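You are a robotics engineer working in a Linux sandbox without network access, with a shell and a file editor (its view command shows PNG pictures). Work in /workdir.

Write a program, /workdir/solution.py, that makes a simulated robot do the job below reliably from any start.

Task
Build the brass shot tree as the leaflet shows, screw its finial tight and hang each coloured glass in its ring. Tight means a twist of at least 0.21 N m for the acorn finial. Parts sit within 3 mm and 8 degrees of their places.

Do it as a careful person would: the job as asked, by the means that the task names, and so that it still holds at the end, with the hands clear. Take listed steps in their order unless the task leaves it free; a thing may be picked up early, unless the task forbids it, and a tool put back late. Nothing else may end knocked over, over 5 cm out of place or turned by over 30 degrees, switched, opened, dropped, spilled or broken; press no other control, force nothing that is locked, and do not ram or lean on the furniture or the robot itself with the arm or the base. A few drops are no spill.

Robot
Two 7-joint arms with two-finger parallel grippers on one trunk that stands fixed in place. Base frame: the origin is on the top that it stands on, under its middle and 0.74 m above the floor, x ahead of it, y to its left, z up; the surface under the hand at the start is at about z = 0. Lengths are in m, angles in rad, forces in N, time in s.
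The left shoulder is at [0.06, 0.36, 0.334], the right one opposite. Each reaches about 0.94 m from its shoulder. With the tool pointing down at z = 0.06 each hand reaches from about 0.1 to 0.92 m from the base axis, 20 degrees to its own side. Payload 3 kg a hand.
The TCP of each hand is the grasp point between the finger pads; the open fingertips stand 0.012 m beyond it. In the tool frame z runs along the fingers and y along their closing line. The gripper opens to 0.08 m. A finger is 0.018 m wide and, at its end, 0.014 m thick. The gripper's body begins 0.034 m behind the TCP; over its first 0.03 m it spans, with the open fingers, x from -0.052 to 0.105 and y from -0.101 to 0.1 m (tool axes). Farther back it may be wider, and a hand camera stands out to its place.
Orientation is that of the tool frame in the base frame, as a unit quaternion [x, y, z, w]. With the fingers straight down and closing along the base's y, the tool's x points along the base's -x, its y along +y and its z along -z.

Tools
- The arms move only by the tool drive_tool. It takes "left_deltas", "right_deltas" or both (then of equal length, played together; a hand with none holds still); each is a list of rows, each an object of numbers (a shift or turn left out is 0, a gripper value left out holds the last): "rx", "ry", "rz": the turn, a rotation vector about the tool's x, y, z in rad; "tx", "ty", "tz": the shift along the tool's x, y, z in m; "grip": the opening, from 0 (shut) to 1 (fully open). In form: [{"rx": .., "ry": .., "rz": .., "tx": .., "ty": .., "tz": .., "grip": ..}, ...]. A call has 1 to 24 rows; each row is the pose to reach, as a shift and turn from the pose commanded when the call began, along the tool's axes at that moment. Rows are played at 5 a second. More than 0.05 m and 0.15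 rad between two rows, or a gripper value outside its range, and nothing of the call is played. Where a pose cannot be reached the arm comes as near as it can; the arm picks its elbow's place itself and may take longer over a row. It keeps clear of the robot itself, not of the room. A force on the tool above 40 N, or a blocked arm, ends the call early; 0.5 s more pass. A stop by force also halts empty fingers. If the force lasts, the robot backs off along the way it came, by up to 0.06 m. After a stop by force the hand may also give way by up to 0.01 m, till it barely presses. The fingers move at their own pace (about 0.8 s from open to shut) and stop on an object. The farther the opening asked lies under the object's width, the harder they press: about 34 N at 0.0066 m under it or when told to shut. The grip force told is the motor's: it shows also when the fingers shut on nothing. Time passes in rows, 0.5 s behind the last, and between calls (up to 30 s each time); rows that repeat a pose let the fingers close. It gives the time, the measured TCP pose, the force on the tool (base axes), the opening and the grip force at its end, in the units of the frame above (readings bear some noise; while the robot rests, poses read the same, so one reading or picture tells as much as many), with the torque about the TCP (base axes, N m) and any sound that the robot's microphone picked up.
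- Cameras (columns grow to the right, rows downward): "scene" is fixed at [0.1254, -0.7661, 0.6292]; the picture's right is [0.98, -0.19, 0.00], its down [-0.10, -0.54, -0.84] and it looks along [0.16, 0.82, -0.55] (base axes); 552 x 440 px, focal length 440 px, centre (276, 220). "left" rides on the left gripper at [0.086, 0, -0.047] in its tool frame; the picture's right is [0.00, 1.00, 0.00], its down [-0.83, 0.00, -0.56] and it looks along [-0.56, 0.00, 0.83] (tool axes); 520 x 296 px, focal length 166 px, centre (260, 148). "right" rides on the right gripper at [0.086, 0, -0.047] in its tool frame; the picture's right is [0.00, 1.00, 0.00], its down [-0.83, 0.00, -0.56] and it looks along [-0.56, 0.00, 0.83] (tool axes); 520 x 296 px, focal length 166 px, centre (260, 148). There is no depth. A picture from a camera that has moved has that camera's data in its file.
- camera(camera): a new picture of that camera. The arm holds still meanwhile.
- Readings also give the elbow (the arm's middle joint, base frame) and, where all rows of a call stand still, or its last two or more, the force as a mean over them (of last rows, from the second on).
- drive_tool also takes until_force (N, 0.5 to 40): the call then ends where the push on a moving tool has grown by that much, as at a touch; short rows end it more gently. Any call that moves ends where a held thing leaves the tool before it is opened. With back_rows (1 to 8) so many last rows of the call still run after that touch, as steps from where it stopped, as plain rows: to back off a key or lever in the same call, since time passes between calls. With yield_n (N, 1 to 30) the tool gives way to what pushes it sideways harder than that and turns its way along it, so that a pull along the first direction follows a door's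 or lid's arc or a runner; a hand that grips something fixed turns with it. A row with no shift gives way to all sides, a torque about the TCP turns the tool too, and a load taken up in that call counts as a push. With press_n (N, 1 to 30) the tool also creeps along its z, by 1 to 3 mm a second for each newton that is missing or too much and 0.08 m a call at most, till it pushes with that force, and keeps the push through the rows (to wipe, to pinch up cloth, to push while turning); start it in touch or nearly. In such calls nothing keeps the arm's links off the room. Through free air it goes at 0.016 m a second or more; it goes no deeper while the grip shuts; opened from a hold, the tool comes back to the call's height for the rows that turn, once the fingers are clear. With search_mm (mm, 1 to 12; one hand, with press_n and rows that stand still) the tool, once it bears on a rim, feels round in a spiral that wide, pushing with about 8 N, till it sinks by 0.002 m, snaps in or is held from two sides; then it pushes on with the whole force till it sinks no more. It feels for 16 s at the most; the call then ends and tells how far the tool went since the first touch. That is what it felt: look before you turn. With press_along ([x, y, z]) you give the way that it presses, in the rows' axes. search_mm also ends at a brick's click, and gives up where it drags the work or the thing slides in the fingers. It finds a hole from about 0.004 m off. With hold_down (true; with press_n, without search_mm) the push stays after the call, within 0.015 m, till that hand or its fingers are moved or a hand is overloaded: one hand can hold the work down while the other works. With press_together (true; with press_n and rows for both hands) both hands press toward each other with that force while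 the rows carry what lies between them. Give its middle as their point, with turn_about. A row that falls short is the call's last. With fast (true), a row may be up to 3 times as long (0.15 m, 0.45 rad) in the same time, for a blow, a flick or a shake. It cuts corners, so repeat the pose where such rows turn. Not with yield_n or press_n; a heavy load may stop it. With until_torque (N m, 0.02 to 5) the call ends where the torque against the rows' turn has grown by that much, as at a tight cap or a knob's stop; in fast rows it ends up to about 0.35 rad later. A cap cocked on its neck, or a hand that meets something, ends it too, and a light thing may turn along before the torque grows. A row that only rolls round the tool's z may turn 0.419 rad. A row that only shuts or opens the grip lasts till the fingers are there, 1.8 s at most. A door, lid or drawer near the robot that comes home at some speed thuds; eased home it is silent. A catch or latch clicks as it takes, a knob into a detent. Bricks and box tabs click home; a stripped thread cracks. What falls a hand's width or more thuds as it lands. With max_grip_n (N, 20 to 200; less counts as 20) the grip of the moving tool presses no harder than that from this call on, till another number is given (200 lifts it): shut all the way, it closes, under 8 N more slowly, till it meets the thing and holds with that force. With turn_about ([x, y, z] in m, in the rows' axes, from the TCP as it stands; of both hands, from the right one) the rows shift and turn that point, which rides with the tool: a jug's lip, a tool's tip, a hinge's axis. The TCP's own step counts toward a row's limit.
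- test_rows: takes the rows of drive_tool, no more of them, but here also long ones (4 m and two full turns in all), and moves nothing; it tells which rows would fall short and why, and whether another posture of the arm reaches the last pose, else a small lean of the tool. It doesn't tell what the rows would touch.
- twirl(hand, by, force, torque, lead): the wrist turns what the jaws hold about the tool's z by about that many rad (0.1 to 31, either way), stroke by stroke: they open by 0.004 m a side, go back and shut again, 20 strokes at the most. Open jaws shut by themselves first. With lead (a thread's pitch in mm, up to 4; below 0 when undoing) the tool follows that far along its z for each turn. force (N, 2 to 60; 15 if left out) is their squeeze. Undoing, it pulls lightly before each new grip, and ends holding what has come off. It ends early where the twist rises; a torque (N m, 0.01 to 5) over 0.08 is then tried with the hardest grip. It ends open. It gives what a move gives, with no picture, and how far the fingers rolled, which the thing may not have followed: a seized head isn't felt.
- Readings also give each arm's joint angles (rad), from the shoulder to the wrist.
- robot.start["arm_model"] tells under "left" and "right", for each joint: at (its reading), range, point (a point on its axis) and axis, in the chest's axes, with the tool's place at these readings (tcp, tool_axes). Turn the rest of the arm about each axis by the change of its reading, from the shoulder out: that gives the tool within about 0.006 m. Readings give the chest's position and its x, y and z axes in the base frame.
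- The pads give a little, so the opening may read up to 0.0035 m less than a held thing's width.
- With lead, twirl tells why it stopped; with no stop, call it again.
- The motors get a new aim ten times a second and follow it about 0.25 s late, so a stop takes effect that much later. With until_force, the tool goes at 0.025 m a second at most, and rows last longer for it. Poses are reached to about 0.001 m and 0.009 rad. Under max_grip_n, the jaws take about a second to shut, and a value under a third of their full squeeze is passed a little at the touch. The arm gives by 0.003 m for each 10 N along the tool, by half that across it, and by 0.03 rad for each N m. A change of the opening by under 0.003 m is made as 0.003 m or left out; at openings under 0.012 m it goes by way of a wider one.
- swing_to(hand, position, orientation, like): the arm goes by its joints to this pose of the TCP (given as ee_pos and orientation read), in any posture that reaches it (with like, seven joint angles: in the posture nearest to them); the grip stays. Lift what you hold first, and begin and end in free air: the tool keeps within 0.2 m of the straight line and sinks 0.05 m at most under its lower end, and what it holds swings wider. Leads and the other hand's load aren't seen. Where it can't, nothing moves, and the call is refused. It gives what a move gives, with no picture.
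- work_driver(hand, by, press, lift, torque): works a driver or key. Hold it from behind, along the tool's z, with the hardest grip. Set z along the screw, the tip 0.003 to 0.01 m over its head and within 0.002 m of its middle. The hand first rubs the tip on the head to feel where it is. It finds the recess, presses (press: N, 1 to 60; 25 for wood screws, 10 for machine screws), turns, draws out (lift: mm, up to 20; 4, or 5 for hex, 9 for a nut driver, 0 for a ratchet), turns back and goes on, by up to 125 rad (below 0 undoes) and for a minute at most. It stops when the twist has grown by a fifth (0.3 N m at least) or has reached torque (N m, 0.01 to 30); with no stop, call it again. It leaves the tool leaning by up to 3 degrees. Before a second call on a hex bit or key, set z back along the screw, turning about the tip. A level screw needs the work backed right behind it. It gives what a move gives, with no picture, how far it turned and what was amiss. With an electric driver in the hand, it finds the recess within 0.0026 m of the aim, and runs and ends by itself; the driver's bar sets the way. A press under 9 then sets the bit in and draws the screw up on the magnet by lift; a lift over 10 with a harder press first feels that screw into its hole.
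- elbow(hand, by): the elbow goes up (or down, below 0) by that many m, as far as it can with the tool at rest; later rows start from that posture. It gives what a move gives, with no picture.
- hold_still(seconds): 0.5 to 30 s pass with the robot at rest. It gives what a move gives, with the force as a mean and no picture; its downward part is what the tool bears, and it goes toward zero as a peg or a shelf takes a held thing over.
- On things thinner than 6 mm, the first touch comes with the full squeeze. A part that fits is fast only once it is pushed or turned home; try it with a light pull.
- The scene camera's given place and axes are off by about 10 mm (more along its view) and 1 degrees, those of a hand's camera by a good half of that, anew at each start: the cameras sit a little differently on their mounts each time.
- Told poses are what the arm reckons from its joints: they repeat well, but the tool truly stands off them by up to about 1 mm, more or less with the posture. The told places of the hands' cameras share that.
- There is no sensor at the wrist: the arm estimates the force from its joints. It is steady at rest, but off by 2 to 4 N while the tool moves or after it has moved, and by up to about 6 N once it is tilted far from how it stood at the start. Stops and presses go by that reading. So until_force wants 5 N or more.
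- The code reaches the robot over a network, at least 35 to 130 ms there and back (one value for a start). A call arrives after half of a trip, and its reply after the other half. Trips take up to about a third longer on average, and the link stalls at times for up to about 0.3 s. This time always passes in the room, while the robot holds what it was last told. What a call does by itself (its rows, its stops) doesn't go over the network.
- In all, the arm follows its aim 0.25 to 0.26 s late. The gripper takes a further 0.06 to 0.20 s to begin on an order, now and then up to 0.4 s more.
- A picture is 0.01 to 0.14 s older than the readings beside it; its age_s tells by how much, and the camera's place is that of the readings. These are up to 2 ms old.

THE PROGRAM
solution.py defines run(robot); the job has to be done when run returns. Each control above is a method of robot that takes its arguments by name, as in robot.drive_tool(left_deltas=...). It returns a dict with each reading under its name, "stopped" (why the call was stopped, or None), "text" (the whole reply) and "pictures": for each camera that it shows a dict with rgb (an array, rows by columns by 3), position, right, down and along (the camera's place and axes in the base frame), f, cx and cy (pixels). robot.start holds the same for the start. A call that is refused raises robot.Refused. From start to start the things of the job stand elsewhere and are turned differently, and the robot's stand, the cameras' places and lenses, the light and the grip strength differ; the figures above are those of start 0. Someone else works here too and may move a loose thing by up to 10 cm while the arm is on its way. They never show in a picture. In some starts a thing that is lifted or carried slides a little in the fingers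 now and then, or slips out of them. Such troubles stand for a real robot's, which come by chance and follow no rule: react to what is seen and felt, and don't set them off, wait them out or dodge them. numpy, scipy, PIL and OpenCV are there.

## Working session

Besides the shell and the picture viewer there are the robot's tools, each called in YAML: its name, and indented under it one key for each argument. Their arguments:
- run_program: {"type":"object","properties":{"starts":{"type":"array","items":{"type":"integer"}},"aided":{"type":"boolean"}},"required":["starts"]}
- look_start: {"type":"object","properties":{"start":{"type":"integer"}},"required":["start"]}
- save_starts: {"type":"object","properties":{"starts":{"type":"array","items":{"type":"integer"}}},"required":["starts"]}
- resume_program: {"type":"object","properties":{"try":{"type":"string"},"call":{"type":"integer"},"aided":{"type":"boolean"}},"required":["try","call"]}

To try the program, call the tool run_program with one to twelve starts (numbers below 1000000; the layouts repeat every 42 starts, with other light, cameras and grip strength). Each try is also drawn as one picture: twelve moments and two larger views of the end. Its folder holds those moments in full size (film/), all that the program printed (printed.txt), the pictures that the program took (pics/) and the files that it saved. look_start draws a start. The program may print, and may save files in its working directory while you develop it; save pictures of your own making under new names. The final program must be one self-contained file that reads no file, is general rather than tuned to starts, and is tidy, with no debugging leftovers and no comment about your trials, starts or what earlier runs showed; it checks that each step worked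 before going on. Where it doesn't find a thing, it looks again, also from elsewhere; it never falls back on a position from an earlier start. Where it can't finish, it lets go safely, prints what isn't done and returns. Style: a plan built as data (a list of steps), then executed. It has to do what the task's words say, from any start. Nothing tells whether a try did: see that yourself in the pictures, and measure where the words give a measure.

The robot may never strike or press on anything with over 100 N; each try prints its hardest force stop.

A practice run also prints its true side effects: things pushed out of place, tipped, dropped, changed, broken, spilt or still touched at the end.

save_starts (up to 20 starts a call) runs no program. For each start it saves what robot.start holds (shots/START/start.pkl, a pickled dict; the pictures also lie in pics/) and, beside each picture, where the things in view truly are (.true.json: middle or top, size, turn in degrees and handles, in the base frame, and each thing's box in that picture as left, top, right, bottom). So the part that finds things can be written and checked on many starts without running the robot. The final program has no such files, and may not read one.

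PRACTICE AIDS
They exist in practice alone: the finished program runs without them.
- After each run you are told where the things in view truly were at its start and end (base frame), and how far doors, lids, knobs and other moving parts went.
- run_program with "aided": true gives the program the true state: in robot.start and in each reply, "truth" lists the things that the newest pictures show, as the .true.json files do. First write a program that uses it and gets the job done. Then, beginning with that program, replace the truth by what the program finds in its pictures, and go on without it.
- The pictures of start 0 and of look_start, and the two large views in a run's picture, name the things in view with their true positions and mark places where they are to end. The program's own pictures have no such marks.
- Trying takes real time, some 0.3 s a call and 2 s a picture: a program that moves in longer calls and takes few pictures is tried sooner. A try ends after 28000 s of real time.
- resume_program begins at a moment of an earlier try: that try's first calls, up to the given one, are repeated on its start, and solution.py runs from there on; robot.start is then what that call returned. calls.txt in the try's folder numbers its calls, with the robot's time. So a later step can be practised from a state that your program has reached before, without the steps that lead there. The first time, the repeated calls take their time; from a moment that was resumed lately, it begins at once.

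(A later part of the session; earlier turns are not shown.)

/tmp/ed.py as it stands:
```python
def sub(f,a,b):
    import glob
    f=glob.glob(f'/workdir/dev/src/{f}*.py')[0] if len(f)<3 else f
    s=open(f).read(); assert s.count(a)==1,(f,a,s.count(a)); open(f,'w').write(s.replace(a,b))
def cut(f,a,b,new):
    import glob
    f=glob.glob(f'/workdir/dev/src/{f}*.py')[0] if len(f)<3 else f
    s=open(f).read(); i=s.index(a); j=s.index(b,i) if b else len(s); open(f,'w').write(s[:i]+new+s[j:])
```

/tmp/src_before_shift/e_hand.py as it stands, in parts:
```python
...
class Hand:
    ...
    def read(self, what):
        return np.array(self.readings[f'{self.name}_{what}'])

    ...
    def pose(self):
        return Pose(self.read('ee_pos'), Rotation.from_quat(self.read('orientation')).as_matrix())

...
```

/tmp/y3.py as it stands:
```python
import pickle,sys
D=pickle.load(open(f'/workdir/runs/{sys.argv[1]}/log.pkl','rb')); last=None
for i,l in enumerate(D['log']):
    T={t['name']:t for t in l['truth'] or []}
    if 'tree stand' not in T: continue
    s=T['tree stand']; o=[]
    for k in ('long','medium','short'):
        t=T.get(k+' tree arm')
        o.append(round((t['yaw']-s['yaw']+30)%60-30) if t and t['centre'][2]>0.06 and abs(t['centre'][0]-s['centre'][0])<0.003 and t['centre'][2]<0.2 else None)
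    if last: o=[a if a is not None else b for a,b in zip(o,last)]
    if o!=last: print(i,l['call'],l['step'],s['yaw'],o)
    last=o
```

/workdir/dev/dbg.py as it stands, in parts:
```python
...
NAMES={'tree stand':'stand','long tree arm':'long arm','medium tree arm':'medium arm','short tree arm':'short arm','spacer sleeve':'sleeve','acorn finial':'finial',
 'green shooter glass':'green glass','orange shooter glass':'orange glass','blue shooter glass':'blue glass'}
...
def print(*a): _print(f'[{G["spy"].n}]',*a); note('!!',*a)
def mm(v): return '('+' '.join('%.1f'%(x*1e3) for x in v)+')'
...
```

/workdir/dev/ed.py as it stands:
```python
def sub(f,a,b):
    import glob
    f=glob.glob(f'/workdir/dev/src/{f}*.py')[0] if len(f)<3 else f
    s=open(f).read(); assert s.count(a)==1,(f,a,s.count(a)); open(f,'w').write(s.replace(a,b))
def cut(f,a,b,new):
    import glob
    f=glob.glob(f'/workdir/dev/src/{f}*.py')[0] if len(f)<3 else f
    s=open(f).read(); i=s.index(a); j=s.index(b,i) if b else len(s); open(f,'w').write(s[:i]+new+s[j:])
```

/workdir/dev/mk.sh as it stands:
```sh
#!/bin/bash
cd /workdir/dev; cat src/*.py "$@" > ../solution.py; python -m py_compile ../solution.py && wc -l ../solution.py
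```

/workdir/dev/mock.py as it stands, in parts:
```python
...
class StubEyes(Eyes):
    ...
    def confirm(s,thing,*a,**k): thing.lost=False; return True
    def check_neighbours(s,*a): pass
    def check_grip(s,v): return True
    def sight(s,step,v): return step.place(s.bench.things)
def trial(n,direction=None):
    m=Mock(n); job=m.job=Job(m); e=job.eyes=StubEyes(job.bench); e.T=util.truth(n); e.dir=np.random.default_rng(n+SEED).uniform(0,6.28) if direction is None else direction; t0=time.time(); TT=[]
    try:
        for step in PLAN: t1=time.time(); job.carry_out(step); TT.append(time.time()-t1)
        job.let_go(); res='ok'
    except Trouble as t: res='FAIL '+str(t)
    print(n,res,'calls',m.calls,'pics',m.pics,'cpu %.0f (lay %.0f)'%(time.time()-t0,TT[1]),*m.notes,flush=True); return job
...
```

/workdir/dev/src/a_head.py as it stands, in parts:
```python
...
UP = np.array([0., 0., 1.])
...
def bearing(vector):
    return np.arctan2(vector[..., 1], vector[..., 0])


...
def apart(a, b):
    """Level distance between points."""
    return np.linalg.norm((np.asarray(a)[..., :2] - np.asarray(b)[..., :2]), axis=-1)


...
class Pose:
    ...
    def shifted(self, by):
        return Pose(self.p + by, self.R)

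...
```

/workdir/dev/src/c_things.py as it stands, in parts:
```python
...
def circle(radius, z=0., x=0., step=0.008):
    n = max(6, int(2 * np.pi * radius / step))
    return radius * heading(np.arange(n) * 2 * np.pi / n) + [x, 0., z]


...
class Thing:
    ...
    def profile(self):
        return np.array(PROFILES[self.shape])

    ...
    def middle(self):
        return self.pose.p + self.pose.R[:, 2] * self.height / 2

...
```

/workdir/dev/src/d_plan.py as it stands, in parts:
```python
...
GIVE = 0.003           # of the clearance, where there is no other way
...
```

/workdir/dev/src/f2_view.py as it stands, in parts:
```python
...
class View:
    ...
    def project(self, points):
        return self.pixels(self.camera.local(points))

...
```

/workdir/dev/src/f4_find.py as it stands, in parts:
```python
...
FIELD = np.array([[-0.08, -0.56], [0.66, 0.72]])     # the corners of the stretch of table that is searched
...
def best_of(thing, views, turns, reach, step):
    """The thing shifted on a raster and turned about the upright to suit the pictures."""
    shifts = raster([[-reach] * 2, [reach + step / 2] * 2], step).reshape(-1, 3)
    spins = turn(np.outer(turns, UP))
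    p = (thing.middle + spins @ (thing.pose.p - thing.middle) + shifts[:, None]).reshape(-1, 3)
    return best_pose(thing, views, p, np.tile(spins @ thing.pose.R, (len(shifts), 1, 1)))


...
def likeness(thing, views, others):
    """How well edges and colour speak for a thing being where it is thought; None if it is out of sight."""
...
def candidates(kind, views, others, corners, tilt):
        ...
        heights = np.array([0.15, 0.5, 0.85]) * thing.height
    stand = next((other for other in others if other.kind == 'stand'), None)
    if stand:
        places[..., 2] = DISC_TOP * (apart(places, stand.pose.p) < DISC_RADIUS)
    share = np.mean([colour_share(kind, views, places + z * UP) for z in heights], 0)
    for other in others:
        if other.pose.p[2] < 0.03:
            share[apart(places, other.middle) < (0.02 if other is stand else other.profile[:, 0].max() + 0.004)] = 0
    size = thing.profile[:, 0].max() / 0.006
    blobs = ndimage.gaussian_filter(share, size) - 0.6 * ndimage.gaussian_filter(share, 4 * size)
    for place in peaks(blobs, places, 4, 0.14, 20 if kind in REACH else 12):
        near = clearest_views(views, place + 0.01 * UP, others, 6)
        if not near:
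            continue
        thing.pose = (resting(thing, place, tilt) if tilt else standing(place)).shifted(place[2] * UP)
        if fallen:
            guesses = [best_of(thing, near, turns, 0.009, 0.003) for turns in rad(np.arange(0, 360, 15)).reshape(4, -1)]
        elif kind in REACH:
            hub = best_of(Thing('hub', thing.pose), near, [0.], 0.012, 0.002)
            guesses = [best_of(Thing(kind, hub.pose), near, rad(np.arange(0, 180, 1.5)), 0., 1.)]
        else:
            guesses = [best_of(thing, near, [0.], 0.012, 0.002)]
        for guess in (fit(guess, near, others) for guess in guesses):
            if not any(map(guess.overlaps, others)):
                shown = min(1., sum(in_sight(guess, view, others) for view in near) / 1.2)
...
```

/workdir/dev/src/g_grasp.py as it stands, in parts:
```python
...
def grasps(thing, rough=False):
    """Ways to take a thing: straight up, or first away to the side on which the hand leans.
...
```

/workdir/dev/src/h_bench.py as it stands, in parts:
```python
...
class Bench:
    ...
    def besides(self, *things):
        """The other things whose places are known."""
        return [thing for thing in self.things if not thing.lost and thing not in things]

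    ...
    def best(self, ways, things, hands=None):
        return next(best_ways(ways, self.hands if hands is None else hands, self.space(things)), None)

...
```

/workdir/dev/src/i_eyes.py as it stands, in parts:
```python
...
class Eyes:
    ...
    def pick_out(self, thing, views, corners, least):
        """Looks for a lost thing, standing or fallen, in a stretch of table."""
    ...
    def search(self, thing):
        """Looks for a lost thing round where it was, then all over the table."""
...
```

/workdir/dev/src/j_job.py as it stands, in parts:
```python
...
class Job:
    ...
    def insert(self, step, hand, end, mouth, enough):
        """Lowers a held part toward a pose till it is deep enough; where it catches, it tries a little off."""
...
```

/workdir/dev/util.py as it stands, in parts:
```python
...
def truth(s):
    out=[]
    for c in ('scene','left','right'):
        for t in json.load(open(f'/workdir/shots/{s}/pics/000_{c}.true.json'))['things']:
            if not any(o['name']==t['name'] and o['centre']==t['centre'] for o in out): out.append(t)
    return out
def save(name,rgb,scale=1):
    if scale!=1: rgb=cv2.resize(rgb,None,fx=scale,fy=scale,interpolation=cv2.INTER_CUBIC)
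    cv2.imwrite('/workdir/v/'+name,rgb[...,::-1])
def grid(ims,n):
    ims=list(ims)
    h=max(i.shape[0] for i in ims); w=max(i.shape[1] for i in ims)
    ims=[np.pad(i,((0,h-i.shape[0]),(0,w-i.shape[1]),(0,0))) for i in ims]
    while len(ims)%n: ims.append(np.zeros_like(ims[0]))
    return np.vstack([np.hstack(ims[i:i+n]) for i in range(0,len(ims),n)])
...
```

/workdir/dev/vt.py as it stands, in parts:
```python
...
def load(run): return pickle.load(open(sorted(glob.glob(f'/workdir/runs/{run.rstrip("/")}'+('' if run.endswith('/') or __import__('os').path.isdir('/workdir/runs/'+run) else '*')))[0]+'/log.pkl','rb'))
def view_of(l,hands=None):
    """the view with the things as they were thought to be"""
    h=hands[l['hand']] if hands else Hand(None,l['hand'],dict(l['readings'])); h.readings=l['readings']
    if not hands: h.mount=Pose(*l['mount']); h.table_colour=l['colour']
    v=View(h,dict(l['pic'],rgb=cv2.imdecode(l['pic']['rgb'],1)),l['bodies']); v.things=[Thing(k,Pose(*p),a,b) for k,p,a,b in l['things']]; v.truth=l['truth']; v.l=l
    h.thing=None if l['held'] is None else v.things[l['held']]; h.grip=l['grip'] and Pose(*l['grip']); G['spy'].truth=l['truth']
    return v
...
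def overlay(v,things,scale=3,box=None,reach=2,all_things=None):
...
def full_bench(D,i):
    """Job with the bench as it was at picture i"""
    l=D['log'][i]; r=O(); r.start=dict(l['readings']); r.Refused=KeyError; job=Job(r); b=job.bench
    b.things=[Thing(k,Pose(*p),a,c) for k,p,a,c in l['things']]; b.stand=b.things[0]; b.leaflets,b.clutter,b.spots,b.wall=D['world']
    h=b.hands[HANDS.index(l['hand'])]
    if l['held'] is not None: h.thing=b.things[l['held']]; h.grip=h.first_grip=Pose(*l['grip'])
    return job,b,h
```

```bash
cd /workdir/dev; cat > /tmp/p1.py <<'E'
# regression of pick_out over all logged searches
exec(open('/workdir/dev/vt.py').read())
import os
runs=sorted(glob.glob('/workdir/runs/*/log.pkl'))[int(sys.argv[1])::2]
for r in runs:
    name=r.split('/')[-2]
    if name<'036': continue
    D=pickle.load(open(r,'rb'))
    if not isinstance(D,dict) or 'log' not in D or not D.get('world'): continue
    L=D['log']; groups=[]
    for i,l in enumerate(L):
        lost=[k for k,t in enumerate(l['things']) if t[3] and not t[2]]
        if lost and not l['uses'] and 'find' not in (l['step'] or '') and l['truth']:
            if groups and groups[-1][0]==lost[0] and groups[-1][1][-1]==i-1: groups[-1][1].append(i)
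            else: groups.append((lost[0],[i]))
    for k,idx in groups:
        if len(idx)<3: continue
        job,b,h=full_bench(D,idx[0]); th=b.things[k]; start=th.pose; V=[view_of(L[i]) for i in idx]
        T=[t for l in idx[::-1] for t in L[l]['truth'] if NAMES.get(t['name'])==th.kind and all(np.linalg.norm(o.middle-t['centre'])>0.02 for o in b.besides(th) if o.kind==th.kind)]
        if not T: print(name,idx[0],th.kind,'no truth'); continue
        out=[]; t0=time.time()
        for n,c in [(3,[th.middle[:2]-0.2,th.middle[:2]+0.2])]+([(min(len(V),11),FIELD)] if len(V)>6 else []):
            th.pose=start; th.lost=True; job.eyes.pick_out(th,V[:n],c,0.3); e=np.linalg.norm(th.middle-T[0]['centre'])
            out.append('%s %.2f err %.0f'%('ok ' if e<0.006 else 'BAD',likeness(th,V[:n],b.besides(th)) or 0,e*1e3))
        print(name,idx[0],th.kind,'tilt',T[0]['tilt'],mm(np.array(T[0]['centre'])),'moved %.2f'%apart(T[0]['centre'],start.p),out,'%.0fs'%(time.time()-t0),flush=True)
E
cat > e52.py <<'E'
from ed import *
sub('f4','''    size = thing.profile[:, 0].max() / 0.006
''','''    size = max(thing.profile[:, 0].max(), 0.42 * thing.height * fallen) / 0.006
''')
sub('f4','best_of(thing, near, turns, 0.009, 0.003)','best_of(thing, near, turns, 0.012, 0.003)')
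E
python e52.py; rm e52.py; (OMP_NUM_THREADS=1 python /tmp/p1.py 0 > /tmp/p10.txt 2>&1 &  OMP_NUM_THREADS=1 timeout 560 python /tmp/p1.py 1 > /tmp/p11.txt 2>&1); sleep 15; cat /tmp/p10.txt /tmp/p11.txt | cut -c1-170
```

```text
040_start10 43 finial tilt 103 (367.0 224.0 12.0) moved 0.02 ['ok  0.65 err 1'] 3s
040_start10 48 finial tilt 0 (417.0 246.0 21.0) moved 0.04 ['ok  0.84 err 1'] 3s
040_start10 68 green glass tilt 79 (82.0 -144.0 22.0) moved 0.06 ['ok  0.76 err 1'] 1s
040_start10 72 orange glass tilt 0 (58.0 -214.0 29.0) moved 0.06 ['ok  0.80 err 1'] 1s
040_start10 155 green glass tilt 80 (369.0 292.0 21.0) moved 0.02 ['ok  0.72 err 1'] 1s
040_start5 91 blue glass tilt 0 (325.0 -211.0 29.0) moved 0.09 ['ok  0.58 err 1'] 1s
041_start6 15 blue glass tilt 0 (210.0 191.0 29.0) moved 0.08 ['ok  0.72 err 1'] 1s
044_start38 16 long arm tilt 0 (528.0 104.0 9.0) moved 0.00 ['ok  0.93 err 1'] 7s
044_start38 31 medium arm tilt 0 (317.0 317.0 9.0) moved 0.00 ['ok  0.88 err 1'] 6s
044_start38 41 sleeve tilt 90 (468.0 141.0 10.0) moved 0.06 ['ok  0.82 err 1'] 2s
044_start7 16 long arm tilt 0 (335.0 98.0 9.0) moved 0.01 ['ok  0.89 err 0'] 9s
044_start7 29 sleeve tilt 90 (233.0 -241.0 10.0) moved 0.12 ['ok  0.78 err 1', 'ok  0.79 err 1'] 11s
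044_start7 42 green glass tilt 79 (402.0 -163.0 22.0) moved 0.15 ['ok  0.72 err 1'] 1s
044_start7 56 medium arm tilt 0 (288.0 230.0 9.0) moved 0.00 ['ok  0.91 err 0'] 4s
044_start7 71 short arm tilt 0 (265.0 367.0 9.0) moved 0.00 ['ok  0.92 err 1'] 2s
044_start7 81 finial tilt 0 (191.0 -372.0 21.0) moved 0.26 ['BAD 0.04 err 381', 'ok  0.76 err 1'] 18s
046_start39 0 finial tilt 103 (392.0 279.0 12.0) moved 0.12 ['ok  0.60 err 2', 'ok  0.62 err 1'] 17s
048_start39 0 finial tilt 103 (392.0 279.0 12.0) moved 0.12 ['BAD 0.49 err 12', 'ok  0.57 err 1'] 17s
048_start39 19 finial tilt 101 (374.0 464.0 12.0) moved 0.02 ['ok  0.69 err 1'] 1s
049_start23 16 blue glass tilt 180 (423.0 91.0 46.0) moved 0.10 ['ok  0.80 err 3'] 1s
049_start23 26 long arm tilt 0 (376.0 270.0 9.0) moved 0.00 ['ok  0.90 err 0'] 13s
049_start23 39 sleeve tilt 90 (125.0 200.0 10.0) moved 0.06 ['ok  0.87 err 1'] 1s
049_start23 44 sleeve tilt 90 (340.0 390.0 10.0) moved 0.12 ['ok  0.74 err 0', 'ok  0.77 err 0'] 12s
049_start23 65 medium arm tilt 0 (349.0 363.0 9.0) moved 0.01 ['ok  0.90 err 0'] 11s
049_start23 81 blue glass tilt 0 (244.0 158.0 29.0) moved 0.06 ['ok  0.85 err 0'] 1s
049_start23 86 blue glass tilt 79 (321.0 298.0 22.0) moved 0.15 ['ok  0.63 err 2'] 2s
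049_start23 98 short arm tilt 0 (392.0 445.0 9.0) moved 0.01 ['ok  0.90 err 1'] 4s
049_start23 111 orange glass tilt 79 (404.0 26.0 22.0) moved 0.16 ['ok  0.74 err 2'] 1s
049_start23 119 orange glass tilt 80 (396.0 11.0 21.0) moved 0.03 ['ok  0.61 err 1'] 1s
049_start23 128 finial tilt 103 (156.0 247.0 12.0) moved 0.20 ['ok  0.78 err 1'] 7s
049_start23 135 finial tilt 103 (213.0 141.0 12.0) moved 0.02 ['ok  0.69 err 1'] 1s
049_start23 156 green glass tilt 0 (178.0 261.0 29.0) moved 0.21 ['ok  0.81 err 0'] 1s
038_start1 36 short arm tilt 0 (369.0 388.0 9.0) moved 0.00 ['ok  0.88 err 1'] 4s
040_start1 28 medium arm tilt 0 (254.0 282.0 9.0) moved 0.06 ['ok  0.90 err 0'] 8s
040_start20 18 long arm tilt 0 (542.0 393.0 9.0) moved 0.09 ['ok  0.88 err 1'] 10s
041_start10 54 finial tilt 103 (279.0 -348.0 12.0) moved 0.03 ['ok  0.69 err 1'] 2s
041_start10 61 finial tilt 103 (374.0 264.0 12.0) moved 0.02 ['ok  0.70 err 1'] 1s
044_start39 15 blue glass tilt 0 (218.0 288.0 29.0) moved 0.10 ['ok  0.63 err 1'] 1s
044_start39 20 blue glass tilt 0 (307.0 283.0 46.0) moved 0.00 ['ok  0.73 err 3'] 1s
044_start39 29 long arm tilt 0 (398.0 351.0 9.0) moved 0.00 ['ok  0.86 err 1'] 9s
044_start39 39 sleeve tilt 90 (116.0 184.0 10.0) moved 0.11 ['ok  0.81 err 1'] 4s
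044_start39 44 orange glass tilt 79 (222.0 82.0 22.0) moved 0.15 ['ok  0.69 err 1'] 1s
044_start39 48 orange glass tilt 79 (321.0 53.0 22.0) moved 0.07 ['ok  0.76 err 2'] 1s
044_start39 62 medium arm tilt 0 (366.0 438.0 9.0) moved 0.00 ['ok  0.86 err 1'] 8s
044_start39 76 sleeve tilt 90 (179.0 610.0 10.0) moved 0.13 ['ok  0.79 err 2'] 3s
044_start39 90 short arm tilt 0 (368.0 591.0 9.0) moved 0.00 ['ok  0.88 err 1'] 3s
044_start39 100 finial tilt 103 (392.0 279.0 12.0) moved 0.12 ['ok  0.57 err 2'] 2s
045_start38 0 sleeve tilt 90 (468.0 141.0 10.0) moved 0.06 ['ok  0.80 err 1'] 2s
047_start39 0 finial tilt 103 (392.0 279.0 12.0) moved 0.12 ['ok  0.55 err 2'] 4s
049_start16 16 orange glass tilt 79 (522.0 72.0 22.0) moved 0.01 ['ok  0.69 err 2'] 1s
049_start16 25 long arm tilt 0 (417.0 209.0 9.0) moved 0.00 ['ok  0.86 err 1'] 11s
049_start16 30 long arm tilt 0 (417.0 181.0 9.0) moved 0.03 ['ok  0.86 err 0'] 12s
049_start16 46 sleeve tilt 90 (525.0 174.0 10.0) moved 0.19 ['ok  0.80 err 2'] 3s
049_start16 53 sleeve tilt 90 (493.0 444.0 10.0) moved 0.02 ['ok  0.81 err 1'] 2s
049_start16 58 sleeve tilt 0 (361.0 -90.0 23.0) moved 0.00 ['ok  0.75 err 1'] 2s
049_start16 68 medium arm tilt 0 (377.0 285.0 9.0) moved 0.00 ['ok  0.87 err 1'] 7s
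049_start16 94 finial tilt 103 (356.0 256.0 12.0) moved 0.13 ['ok  0.72 err 1'] 5s
049_start16 111 green glass tilt 79 (349.0 -288.0 22.0) moved 0.16 ['ok  0.65 err 2', 'ok  0.64 err 2'] 5s
049_start29 16 finial tilt 103 (529.0 -9.0 12.0) moved 0.04 ['ok  0.61 err 1'] 3s
049_start29 25 long arm tilt 0 (430.0 277.0 9.0) moved 0.01 ['ok  0.85 err 0'] 12s
049_start29 38 sleeve tilt 90 (283.0 214.0 10.0) moved 0.16 ['ok  0.77 err 1'] 2s
049_start29 43 blue glass tilt 0 (198.0 -40.0 29.0) moved 0.20 ['ok  0.61 err 1'] 1s
049_start29 47 medium arm tilt 0 (326.0 350.0 9.0) moved 0.08 ['ok  0.86 err 1'] 8s
049_start29 56 sleeve tilt 90 (259.0 -46.0 10.0) moved 0.13 ['ok  0.75 err 0', 'ok  0.78 err 0'] 13s
```

```bash
cd /workdir/dev; python - <<'E'
s=open('mock.py').read()
s=s.replace("    def check_neighbours(s,*a): pass\n","    def check_neighbours(s,*a): pass\n    def search(s,thing): thing.lost=False\n")
open('mock.py','w').write(s)
E
cat > /tmp/m16.py <<'E'
import sys; sys.argv=['x','[]','5']; sys.path.insert(0,'/workdir/dev')
src=open('/workdir/dev/mock.py').read(); exec(src)
import pickle
job=trial(16); b=job.bench
for t in b.things: print(t.kind,t.middle.round(3),t.placed,t.lost)
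for t in util.truth(16): 
    if t['name'] not in NAMES: print(t['name'],t['centre'],t['size'])
E
OMP_NUM_THREADS=1 python /tmp/m16.py 2>&1 | cut -c1-250 | tail -45
```

```text
hang the blue glass: there is no way to take the blue glass
hang the blue glass: there is no way to take the blue glass
hang the blue glass: there is no way to take the blue glass
hang the blue glass: there is no way to take the blue glass
16 FAIL could not hang the blue glass calls 262 pics 81 cpu 72 (lay 16) (no blue glass) L:ora-12 L:lon R:sle R:med L:sle+35 L:sho-12 R:fin+18 R:gre L:gre+12 L:ora L:ora L:blu-12
stand [0.373 0.065 0.108] True False
long arm [0.373 0.065 0.067] True False
sleeve [0.373 0.065 0.163] True False
green glass [0.263 0.002 0.056] True False
green glass [0.483 0.128 0.056] True False
medium arm [0.373 0.065 0.131] True False
sleeve [0.373 0.065 0.099] True False
orange glass [0.373 0.162 0.12 ] True False
orange glass [ 0.373 -0.032  0.12 ] True False
short arm [0.373 0.065 0.195] True False
blue glass [0.432 0.031 0.184] True False
finial [0.373 0.065 0.224] True False
blue glass [ 0.44  -0.3    0.029] False True
shot tree leaflet [0.659, -0.059, 0.133] [0.42, 0.193, 0.265]
red dasher bottle [0.465, -0.325, 0.05] [0.038, 0.038, 0.1]
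mist pump [0.36, -0.335, 0.057] [0.024, 0.024, 0.102]
small rye bottle [0.49, -0.415, 0.07] [0.052, 0.052, 0.14]
```

```bash
cd /workdir/dev; cat > /tmp/c1.py <<'E'
exec(open('/workdir/dev/vt.py').read())
D=load('049_start16'); L=D['log']; idx=[111,112,113]
job,b,h=full_bench(D,111); th=next(t for t in b.things if t.lost); V=[view_of(L[i]) for i in idx]
print(job.eyes.pick_out(th,V,[th.middle[:2]-0.2,th.middle[:2]+0.2],0.3),mm(th.middle),np.degrees(bearing(th.pose.R[:,2])))
C=b.clutter.copy()
for shrink in (0,0.005,0.008,0.011):
    b.clutter=C-[0,0,0,shrink]; b.give=GIVE; t0=time.time()
    w=b.best(grasps(th,True),b.besides(th)); print(shrink,w and (w.cost,w.note,w.gap,mm(w.goal.p),len(w.out)),time.time()-t0)
ims=[]
for v in V:
    im=overlay(v,[th],scale=3)[::-1,::-1].copy()
    for p in v.project(C[(C[:,2]<0.02)][:,:3]): cv2.circle(im,tuple(np.rint(p*3).astype(int)),2,(255,0,255),-1)
    u,w=np.rint(v.project(th.middle)*3).astype(int); ims.append(np.pad(im,((250,250),(250,250),(0,0)))[w:w+500,u:u+500])
save('a.png',grid(ims,3))
E
python /tmp/c1.py
```

```text
True (350.7 -288.5 20.9) 10.85457704960427
0 None 1.1146833896636963
0.005 None 1.103123664855957
0.008 None 1.0913290977478027
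0.011 (np.float64(7.809560825323496), (np.float64(-0.3141592653589793), np.float64(0.0)), np.float64(0.066), '(367.1 -285.4 24.2)', 0) 0.8670287132263184
```

View /workdir/v/a.png

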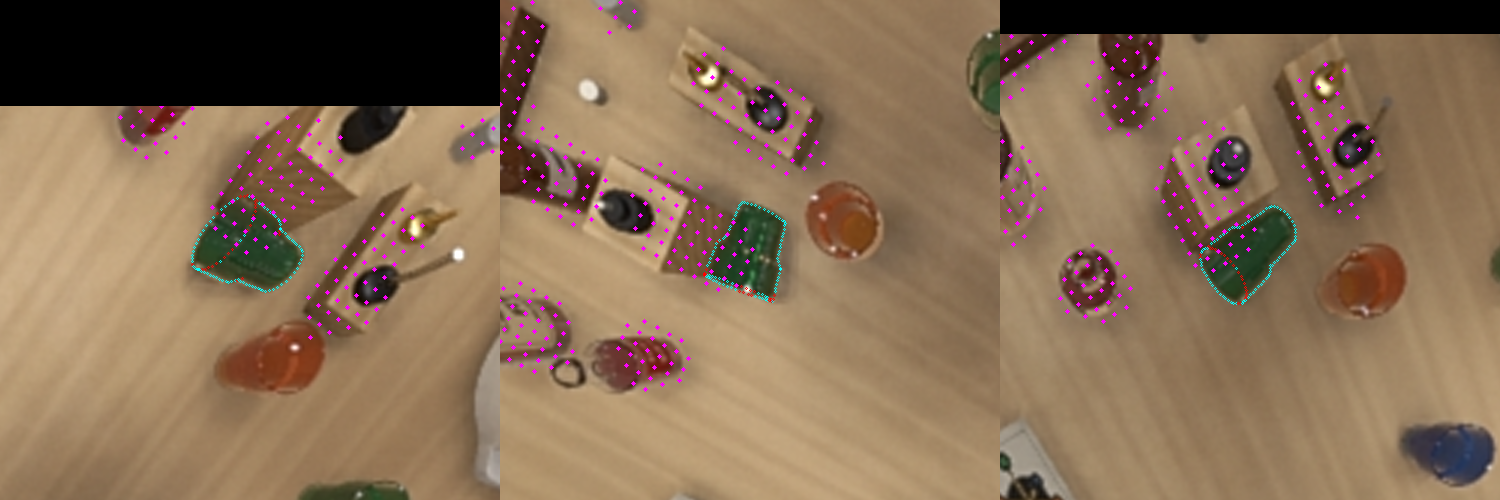

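```bash
cd /workdir/dev; cat > /tmp/c2.py <<'E'
exec(open('/workdir/dev/vt.py').read())
D=load('049_start16'); L=D['log']; idx=[111,112,113]
job,b,h=full_bench(D,111); th=next(t for t in b.things if t.lost); V=[view_of(L[i]) for i in idx]
print(job.eyes.pick_out(th,V,[th.middle[:2]-0.2,th.middle[:2]+0.2],0.3),mm(th.middle),np.degrees(bearing(th.pose.R[:,2])))
b.give=GIVE; G0=grasps(th,True); print(len(G0))
for name,things in (('all',b.besides(th)),('tree',b.tree)):
  for off in (0,0.005,0.008,0.011):
    t0=time.time(); W=[replace(w,goal=w.goal.shifted(s*off*np.cross(w.goal.R[:,1],UP))) for w in G0 for s in (1,-1)]
    w=b.best(W,things); print(name,off,w and (round(w.cost),np.degrees(w.note).round(),w.gap,mm(w.goal.p),len(w.out)),time.time()-t0)
E
python /tmp/c2.py
```

```text
True (350.7 -288.5 20.9) 10.85457704960427
1398
all 0 None 2.2354278564453125
all 0.005 None 2.22528076171875
all 0.008 None 2.264368772506714
all 0.011 None 2.3107988834381104
tree 0 None 2.044788360595703
tree 0.005 None 2.0464859008789062
tree 0.008 None 1.9911210536956787
tree 0.011 None 2.081012010574341
```

```bash
cd /workdir/dev; ./mk.sh dbg.py
```

```text
2270 ../solution.py
```

run_program:
  starts: [44,46,50,51,53,54]
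  aided: true

```text
start 44: the program ran to its end; ended at 1352 s after 728 calls; force stops 0; side effects: none; picture: runs/050_start44/film.png
truly, at the start (base frame, m): tree stand middle [0.327, 0.042, 0.108], turned -94.0 degrees; long tree arm middle [0.353, 0.181, 0.009], turned 0.0 degrees; spacer sleeve middle [0.243, -0.093, 0.023], turned -43.0 degrees; green shooter glass middle [0.459, -0.21, 0.029], turned -72.0 degrees; green shooter glass middle [0.27, -0.169, 0.029], turned 83.0 degrees; medium tree arm middle [0.385, 0.255, 0.009], turned 0.0 degrees; spacer sleeve middle [0.204, 0.114, 0.023], turned -65.0 degrees; orange shooter glass middle [0.424, -0.101, 0.029], turned 87.0 degrees; orange shooter glass middle [0.498, 0.024, 0.029], turned 123.0 degrees; short tree arm middle [0.301, 0.388, 0.009], turned 70.0 degrees; blue shooter glass middle [0.176, -0.059, 0.029], turned 148.0 degrees; blue shooter glass middle [0.494, -0.065, 0.029], turned 95.0 degrees; acorn finial middle [0.29, -0.072, 0.012], turned 97.0 degrees; shot tree leaflet middle [0.659, -0.103, 0.133], turned -89.0 degrees; red dasher bottle middle [0.465, -0.375, 0.05], turned -90.0 degrees; small rye bottle middle [0.49, -0.465, 0.07], turned -90.0 degrees
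truly, at the end (base frame, m): tree stand middle [0.379, 0.007, 0.108], turned -93.0 degrees; long tree arm middle [0.379, 0.007, 0.067], turned 143.0 degrees; spacer sleeve middle [0.379, 0.007, 0.099], turned 62.0 degrees; green shooter glass middle [0.277, 0.083, 0.056], turned -168.0 degrees; green shooter glass middle [0.481, -0.069, 0.056], turned 137.0 degrees; medium tree arm middle [0.379, 0.007, 0.131], turned 23.0 degrees; spacer sleeve middle [0.379, 0.007, 0.163], turned 22.0 degrees; orange shooter glass middle [0.289, -0.03, 0.12], turned -4.0 degrees; orange shooter glass middle [0.468, 0.045, 0.12], turned 71.0 degrees; short tree arm middle [0.379, 0.007, 0.195], turned 83.0 degrees; blue shooter glass middle [0.388, 0.076, 0.184], turned -70.0 degrees; blue shooter glass middle [0.37, -0.059, 0.184], turned -4.0 degrees; acorn finial middle [0.379, 0.007, 0.225], turned 148.0 degrees; copper stirring spoon middle [0.237, -0.727, 0.021], turned -90.0 degrees; absinthe glass middle [0.42, 0.695, 0.053], turned -90.0 degrees; spoon holder middle [0.237, -0.72, 0.013], turned -90.0 degrees
[54] find the parts: the stand was not seen clearly
[108] aside orange glass
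[134] aside blue glass
[269] thread the sleeve: the sleeve slipped out of the right hand
[278] pick_out sleeve True like 0.81 from (204.4 112.9 329.9) to (223.9 142.7 9.8) tilt 90 ERR (0.9 -0.3 -0.2) tilt 90/90
[278] aside sleeve
[319] thread the sleeve: the sleeve slipped out of the right hand
[329] pick_out sleeve True like 0.83 from (391.5 156.0 316.3) to (377.6 187.5 9.8) tilt 90 ERR (0.6 -0.5 -0.2) tilt 90/90
[388] aside finial
[388] aside green glass
[413] aside blue glass
[598] hang the orange glass: the orange glass slipped out of the left hand
[610] pick_out orange glass True like 0.77 from (402.2 -178.3 35.4) to (412.0 -145.2 29.0) tilt 0 ERR (-0.0 -0.2 0.0) tilt 0/0
[728] The tree is built, its finial is tight and the six glasses hang in their rings.

start 46: the program ran to its end; ended at 1337 s after 631 calls; force stops 0; side effects: none; picture: runs/050_start46/film.png
truly, at the start (base frame, m): tree stand middle [0.345, 0.04, 0.108], turned -90.0 degrees; long tree arm middle [0.44, 0.168, 0.009], turned -1.0 degrees; spacer sleeve middle [0.242, -0.016, 0.023], turned 74.0 degrees; green shooter glass middle [0.176, -0.125, 0.029], turned -150.0 degrees; green shooter glass middle [0.488, -0.028, 0.029], turned 92.0 degrees; medium tree arm middle [0.447, 0.332, 0.009], turned -90.0 degrees; spacer sleeve middle [0.175, -0.027, 0.023], turned -178.0 degrees; orange shooter glass middle [0.263, -0.267, 0.029], turned -105.0 degrees; orange shooter glass middle [0.49, 0.059, 0.029], turned -53.0 degrees; short tree arm middle [0.24, 0.306, 0.009], turned -133.0 degrees; blue shooter glass middle [0.366, -0.119, 0.029], turned -113.0 degrees; blue shooter glass middle [0.282, -0.166, 0.029], turned 81.0 degrees; acorn finial middle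 [0.49, -0.191, 0.012], turned 0.0 degrees; shot tree leaflet middle [0.669, -0.154, 0.133], turned -90.0 degrees; red dasher bottle middle [0.465, -0.375, 0.05], turned -90.0 degrees; mist pump middle [0.36, -0.385, 0.057], turned -90.0 degrees
truly, at the end (base frame, m): tree stand middle [0.345, 0.04, 0.108], turned -90.0 degrees; long tree arm middle [0.345, 0.04, 0.067], turned -32.0 degrees; green shooter glass middle [0.451, -0.027, 0.056], turned -136.0 degrees; green shooter glass middle [0.238, 0.106, 0.056], turned -163.0 degrees; medium tree arm middle [0.345, 0.04, 0.131], turned -152.0 degrees; orange shooter glass middle [0.259, -0.006, 0.12], turned 26.0 degrees; orange shooter glass middle [0.431, 0.085, 0.12], turned 49.0 degrees; short tree arm middle [0.345, 0.04, 0.195], turned -93.0 degrees; blue shooter glass middle [0.342, -0.027, 0.184], turned 78.0 degrees; acorn finial middle [0.345, 0.04, 0.225], turned -50.0 degrees; copper stirring spoon middle [0.237, -0.727, 0.021], turned -90.0 degrees; absinthe glass middle [0.42, 0.695, 0.053], turned -90.0 degrees; spoon holder middle [0.237, -0.72, 0.013], turned -90.0 degrees; pewter saucer middle [0.31, 0.695, 0.007], turned -90.0 degrees; bar board middle [0.38, -0.73, 0.022], turned -90.0 degrees; absinthe glass middle [0.42, 0.595, 0.053], turned -90.0 degrees
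[54] aside green glass
[204] thread the short arm: the short arm slipped out of the right hand
[214] pick_out short arm True like 0.89 from (311.2 306.6 262.0) to (299.5 304.3 8.9) tilt 0 ERR (-0.5 0.3 -0.1) yaw 0.4 tilt 0/0
[228] thread the short arm: the short arm slipped out of the right hand
[238] pick_out short arm True like 0.91 from (301.2 303.2 29.1) to (301.2 303.6 8.9) tilt 0 ERR (-0.8 0.6 -0.1) yaw -0.0 tilt 0/0
[266] aside green glass
[282] set_on the finial: the green glass slipped out of the left hand
[293] pick_out green glass True like 0.76 from (378.9 -238.3 100.2) to (341.5 -270.0 20.9) tilt 79 ERR (-0.5 0.0 -1.1) tilt 79/79
[393] aside green glass
[393] aside orange glass
[447] pick_out green glass True like 0.76 from (377.0 -211.7 20.9) to (354.1 -222.3 20.9) tilt 79 ERR (0.1 -0.3 -1.1) tilt 79/79
[447] aside green glass
[479] pick_out green glass True like 0.83 from (500.0 340.0 29.0) to (504.2 336.1 29.0) tilt 0 ERR (0.2 0.1 -0.0) tilt 0/0
[631] The tree is built, its finial is tight and the six glasses hang in their rings.

start 50: the program ran to its end; ended at 963 s after 501 calls; force stops 0; side effects: none; picture: runs/050_start50/film.png
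truly, at the start (base frame, m): tree stand middle [0.327, 0.033, 0.108], turned -87.0 degrees; long tree arm middle [0.342, 0.174, 0.009], turned 174.0 degrees; spacer sleeve middle [0.291, -0.184, 0.023], turned 173.0 degrees; green shooter glass middle [0.4, -0.253, 0.029], turned 72.0 degrees; green shooter glass middle [0.423, -0.113, 0.029], turned -79.0 degrees; medium tree arm middle [0.385, 0.255, 0.009], turned 0.0 degrees; spacer sleeve middle [0.125, 0.032, 0.023], turned 63.0 degrees; orange shooter glass middle [0.468, 0.01, 0.029], turned 59.0 degrees; orange shooter glass middle [0.188, 0.079, 0.029], turned 12.0 degrees; short tree arm middle [0.328, 0.378, 0.009], turned -42.0 degrees; blue shooter glass middle [0.193, -0.243, 0.029], turned 34.0 degrees; blue shooter glass middle [0.302, -0.12, 0.029], turned -120.0 degrees; acorn finial middle [0.108, -0.157, 0.012], turned 164.0 degrees; shot tree leaflet middle [0.674, -0.11, 0.133], turned -90.0 degrees; red dasher bottle middle [0.465, -0.375, 0.05], turned -90.0 degrees; mist pump middle [0.36, -0.385, 0.057], turned -90.0 degrees
truly, at the end (base frame, m): tree stand middle [0.327, 0.033, 0.108], turned -87.0 degrees; long tree arm middle [0.327, 0.033, 0.067], turned -147.0 degrees; spacer sleeve middle [0.327, 0.033, 0.163], turned 179.0 degrees; green shooter glass middle [0.22, -0.036, 0.056], turned -149.0 degrees; green shooter glass middle [0.433, 0.101, 0.056], turned -15.0 degrees; medium tree arm middle [0.327, 0.033, 0.131], turned -88.0 degrees; spacer sleeve middle [0.327, 0.033, 0.099], turned -39.0 degrees; orange shooter glass middle [0.323, 0.131, 0.12], turned 122.0 degrees; orange shooter glass middle [0.331, -0.064, 0.12], turned 180.0 degrees; short tree arm middle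 [0.327, 0.033, 0.195], turned -26.0 degrees; blue shooter glass middle [0.389, 0.002, 0.184], turned -22.0 degrees; blue shooter glass middle [0.265, 0.063, 0.184], turned -174.0 degrees; acorn finial middle [0.327, 0.033, 0.225], turned 33.0 degrees; copper stirring spoon middle [0.237, -0.727, 0.021], turned -90.0 degrees; spoon holder middle [0.237, -0.72, 0.013], turned -90.0 degrees; slotted spoon middle [0.212, 0.627, 0.016], turned -90.0 degrees
[196] aside blue glass
[328] hang the green glass: the green glass is not where it was
[338] pick_out green glass True like 0.80 from (400.4 -253.1 29.0) to (493.6 -232.5 29.0) tilt 0 ERR (0.6 -0.5 0.0) tilt 0/0
[501] The tree is built, its finial is tight and the six glasses hang in their rings.

start 51: the program ran to its end; ended at 992 s after 510 calls; force stops 0; side effects: none; picture: runs/050_start51/film.png
truly, at the start (base frame, m): tree stand middle [0.264, 0.001, 0.108], turned 179.0 degrees; long tree arm middle [0.343, 0.131, 0.009], turned -3.0 degrees; spacer sleeve middle [0.209, -0.128, 0.023], turned 7.0 degrees; green shooter glass middle [0.222, -0.305, 0.029], turned 11.0 degrees; green shooter glass middle [0.405, -0.327, 0.029], turned -93.0 degrees; medium tree arm middle [0.424, 0.214, 0.009], turned 3.0 degrees; spacer sleeve middle [0.383, -0.132, 0.023], turned 107.0 degrees; orange shooter glass middle [0.394, -0.237, 0.029], turned -147.0 degrees; orange shooter glass middle [0.323, -0.127, 0.029], turned 75.0 degrees; blue shooter glass middle [0.407, -0.055, 0.029], turned 75.0 degrees; acorn finial middle [0.296, -0.308, 0.012], turned 163.0 degrees; shot tree leaflet middle [0.614, -0.173, 0.133], turned -90.0 degrees; red dasher bottle middle [0.415, -0.425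, 0.05], turned -90.0 degrees; small rye bottle middle [0.44, -0.515, 0.07], turned -90.0 degrees; mist pump middle [0.31, -0.435, 0.057], turned -90.0 degrees; pump holder middle [0.31, -0.435, 0.039], turned -90.0 degrees
truly, at the end (base frame, m): tree stand middle [0.264, 0.001, 0.108], turned 179.0 degrees; long tree arm middle [0.264, 0.001, 0.067], turned -61.0 degrees; green shooter glass middle [0.204, 0.111, 0.056], turned -95.0 degrees; green shooter glass middle [0.326, -0.11, 0.056], turned 117.0 degrees; medium tree arm middle [0.264, 0.001, 0.131], turned -1.0 degrees; spacer sleeve middle [0.264, 0.001, 0.163], turned 74.0 degrees; orange shooter glass middle [0.362, 0.0, 0.12], turned -87.0 degrees; orange shooter glass middle [0.166, 0.003, 0.12], turned -58.0 degrees; short tree arm middle [0.264, 0.002, 0.195], turned 59.0 degrees; blue shooter glass middle [0.23, -0.057, 0.184], turned -47.0 degrees; blue shooter glass middle [0.3, 0.061, 0.184], turned -92.0 degrees; acorn finial middle [0.264, 0.001, 0.225], turned -65.0 degrees; absinthe glass middle [0.37, 0.645, 0.053], turned -90.0 degrees; copper stirring spoon middle [0.187, -0.777, 0.021], turned -90.0 degrees; bar board middle [0.33, -0.78, 0.022], turned -90.0 degrees; spoon holder middle [0.187, -0.77, 0.013], turned -90.0 degrees
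[54] aside orange glass
[216] aside green glass
[242] aside orange glass
[510] The tree is built, its finial is tight and the six glasses hang in their rings.

start 53: the program ran to its end; ended at 1040 s after 536 calls; force stops 0; side effects: none; picture: runs/050_start53/film.png
truly, at the start (base frame, m): tree stand middle [0.365, 0.036, 0.108], turned 176.0 degrees; long tree arm middle [0.324, 0.165, 0.009], turned 0.0 degrees; green shooter glass middle [0.412, -0.277, 0.029], turned -79.0 degrees; green shooter glass middle [0.365, -0.094, 0.029], turned -69.0 degrees; medium tree arm middle [0.203, 0.253, 0.009], turned 6.0 degrees; spacer sleeve middle [0.482, -0.008, 0.023], turned 133.0 degrees; orange shooter glass middle [0.356, -0.18, 0.029], turned 122.0 degrees; short tree arm middle [0.303, 0.387, 0.009], turned 26.0 degrees; blue shooter glass middle [0.23, -0.107, 0.029], turned -15.0 degrees; blue shooter glass middle [0.219, -0.204, 0.029], turned -160.0 degrees; acorn finial middle [0.29, -0.132, 0.012], turned 142.0 degrees; shot tree leaflet middle [0.624, -0.11, 0.133], turned -90.0 degrees; red dasher bottle middle [0.415, -0.375, 0.05], turned -90.0 degrees; small rye bottle middle [0.44, -0.465, 0.07], turned -90.0 degrees; pump holder middle [0.31, -0.385, 0.039], turned -90.0 degrees
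truly, at the end (base frame, m): tree stand middle [0.365, 0.036, 0.108], turned 176.0 degrees; long tree arm middle [0.365, 0.036, 0.067], turned -121.0 degrees; spacer sleeve middle [0.366, 0.036, 0.163], turned -22.0 degrees; green shooter glass middle [0.299, -0.072, 0.056], turned 39.0 degrees; green shooter glass middle [0.431, 0.144, 0.056], turned 66.0 degrees; medium tree arm middle [0.366, 0.036, 0.131], turned -62.0 degrees; spacer sleeve middle [0.366, 0.036, 0.099], turned 72.0 degrees; orange shooter glass middle [0.32, 0.122, 0.12], turned 66.0 degrees; orange shooter glass middle [0.411, -0.05, 0.12], turned 133.0 degrees; short tree arm middle [0.366, 0.036, 0.195], turned 179.0 degrees; blue shooter glass middle [0.297, 0.036, 0.184], turned -31.0 degrees; blue shooter glass middle [0.433, 0.035, 0.184], turned -88.0 degrees; acorn finial middle [0.365, 0.036, 0.225], turned -131.0 degrees; absinthe glass middle [0.37, 0.695, 0.053], turned -90.0 degrees; copper stirring spoon middle [0.187, -0.727, 0.021], turned -90.0 degrees; absinthe glass middle [0.37, 0.595, 0.053], turned -90.0 degrees
[190] aside finial
[190] aside orange glass
[215] aside blue glass
[276] set_on the finial: the finial slipped out of the right hand
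[286] pick_out finial True like 0.75 from (353.5 399.5 84.8) to (389.2 464.6 20.5) tilt 0 ERR (-0.8 0.6 -0.5) tilt 0/0
[536] The tree is built, its finial is tight and the six glasses hang in their rings.

start 54: the program ran to its end; ended at 1079 s after 559 calls; force stops 0; side effects: none; picture: runs/050_start54/film.png
truly, at the start (base frame, m): tree stand middle [0.264, 0.012, 0.108], turned 2.0 degrees; long tree arm middle [0.463, 0.17, 0.009], turned 3.0 degrees; spacer sleeve middle [0.384, 0.109, 0.023], turned -166.0 degrees; green shooter glass middle [0.218, -0.278, 0.029], turned -173.0 degrees; green shooter glass middle [0.393, -0.137, 0.029], turned -98.0 degrees; medium tree arm middle [0.337, 0.253, 0.009], turned 4.0 degrees; spacer sleeve middle [0.303, -0.182, 0.023], turned 159.0 degrees; orange shooter glass middle [0.482, -0.281, 0.029], turned -21.0 degrees; orange shooter glass middle [0.118, -0.176, 0.029], turned 55.0 degrees; short tree arm middle [0.365, 0.379, 0.009], turned 15.0 degrees; blue shooter glass middle [0.273, -0.118, 0.029], turned -24.0 degrees; blue shooter glass middle [0.515, -0.029, 0.029], turned -83.0 degrees; acorn finial middle [0.393, -0.286, 0.012], turned 78.0 degrees; mist pump middle [0.36, -0.385, 0.057], turned -90.0 degrees; red dasher bottle middle [0.465, -0.375, 0.05], turned -90.0 degrees; pump holder middle [0.36, -0.385, 0.039], turned -90.0 degrees
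truly, at the end (base frame, m): tree stand middle [0.264, 0.012, 0.108], turned 2.0 degrees; long tree arm middle [0.264, 0.012, 0.067], turned 1.0 degrees; green shooter glass middle [0.138, 0.008, 0.056], turned -89.0 degrees; medium tree arm middle [0.264, 0.012, 0.131], turned -119.0 degrees; spacer sleeve middle [0.264, 0.011, 0.163], turned 178.0 degrees; orange shooter glass middle [0.216, -0.073, 0.12], turned -64.0 degrees; orange shooter glass middle [0.313, 0.096, 0.12], turned 12.0 degrees; short tree arm middle [0.264, 0.011, 0.195], turned 121.0 degrees; blue shooter glass middle [0.228, 0.07, 0.184], turned -6.0 degrees; blue shooter glass middle [0.3, -0.047, 0.184], turned -35.0 degrees; acorn finial middle [0.264, 0.012, 0.225], turned -1.0 degrees; copper stirring spoon middle [0.237, -0.727, 0.021], turned -90.0 degrees; absinthe glass middle [0.42, 0.695, 0.053], turned -90.0 degrees; spoon holder middle [0.237, -0.72, 0.013], turned -90.0 degrees; slotted spoon middle [0.212, 0.627, 0.016], turned -90.0 degrees; pewter saucer middle [0.31, 0.695, 0.007], turned -90.0 degrees
[56] aside finial
[56] aside orange glass
[113] pick_out finial True like 0.68 from (447.3 -221.3 12.7) to (438.2 -225.0 12.7) tilt 102 ERR (0.2 1.0 0.7) tilt 102/103
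[260] aside finial
[280] set_on the finial: the finial slipped out of the right hand
[290] pick_out finial True like 0.69 from (382.2 281.4 40.2) to (374.9 266.6 12.7) tilt 102 ERR (-0.1 0.6 0.7) tilt 102/101
[385] aside green glass
[395] hang the green glass: the green glass is not where it was
[406] pick_out green glass True like 0.83 from (224.4 -277.5 29.0) to (307.0 -273.4 29.0) tilt 0 ERR (0.0 0.6 0.0) tilt 0/0
[559] The tree is built, its finial is tight and the six glasses hang in their rings.
```

```bash
cd /workdir; for s in 44 46 50 51 53 54; do echo "== $s"; python /tmp/y3.py 050_start$s | tail -4 | cut -c1-110; grep -c "twirl" runs/050_start$s/log.txt; done; grep -h "twirl" -A1 runs/050_start44/log.txt | cut -c1-420
```

```text
== 44
40 186 thread the long arm -93.0 [1, None, None]
42 201 true_up the long arm -93.0 [-4, None, None]
52 256 thread the medium arm -93.0 [-4, -4, None]
76 387 thread the short arm -93.0 [-4, -4, -4]
4
== 46
22 104 thread the long arm -90.0 [-2, None, None]
32 160 thread the medium arm -90.0 [-2, -1, None]
52 265 thread the short arm -90.0 [-2, -1, -2]
70 363 tighten the finial -90.0 [-2, -2, -3]
6
== 50
0 4 find the parts -87.0 [None, None, None]
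18 82 thread the long arm -87.0 [0, None, None]
28 138 thread the medium arm -87.0 [0, -1, None]
38 195 thread the short arm -87.0 [0, -1, 1]
4
== 51
0 4 find the parts 179.0 [None, None, None]
22 107 thread the long arm 179.0 [0, None, None]
32 160 thread the medium arm 179.0 [0, 0, None]
42 215 thread the short arm 179.0 [0, 0, 0]
4
== 53
0 4 find the parts 176.0 [None, None, None]
18 80 thread the long arm 176.0 [3, None, None]
28 135 thread the medium arm 176.0 [3, 2, None]
38 189 thread the short arm 176.0 [3, 2, 3]
4
== 54
29 144 thread the long arm 2.0 [0, None, None]
39 200 thread the medium arm 2.0 [0, -1, None]
49 259 thread the short arm 2.0 [0, -1, 0]
68 357 tighten the finial 2.0 [-1, -1, -1]
4
    [521] twirl r [0.3789, 0.0072, 0.2238] F[0.9, -0.9, 0.9] g0.0426 t936.2  fingers rolled: 18.151 strokes: 7
        T [0.06, 0.0, 0.24] 0.0
    [522] twirl r [0.3792, 0.0069, 0.2195] F[0.7, -1.3, 0.5] g0.0436 t997.2  fingers rolled: 15.708 strokes: 6
        T [0.22, 0.08, 0.09] 0.0
    [523] twirl r [0.3785, 0.0073, 0.2182] F[0.3, -0.9, 1.7] g0.0429 t1034.5  fingers rolled: 5.603 strokes: 4 stopped: the twist at the wrist rose to the torque asked for
        T [0.0, 0.07, 0.27] 0.1
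    [524] twirl r [0.3787, 0.0073, 0.2182] F[0.6, -1.1, 1.3] g0.0419 t1047.0  fingers rolled: 0.035 strokes: 2 stopped: the twist at the wrist rose to the torque asked for
        T [0.22, -0.05, 0.25] 0.1
```

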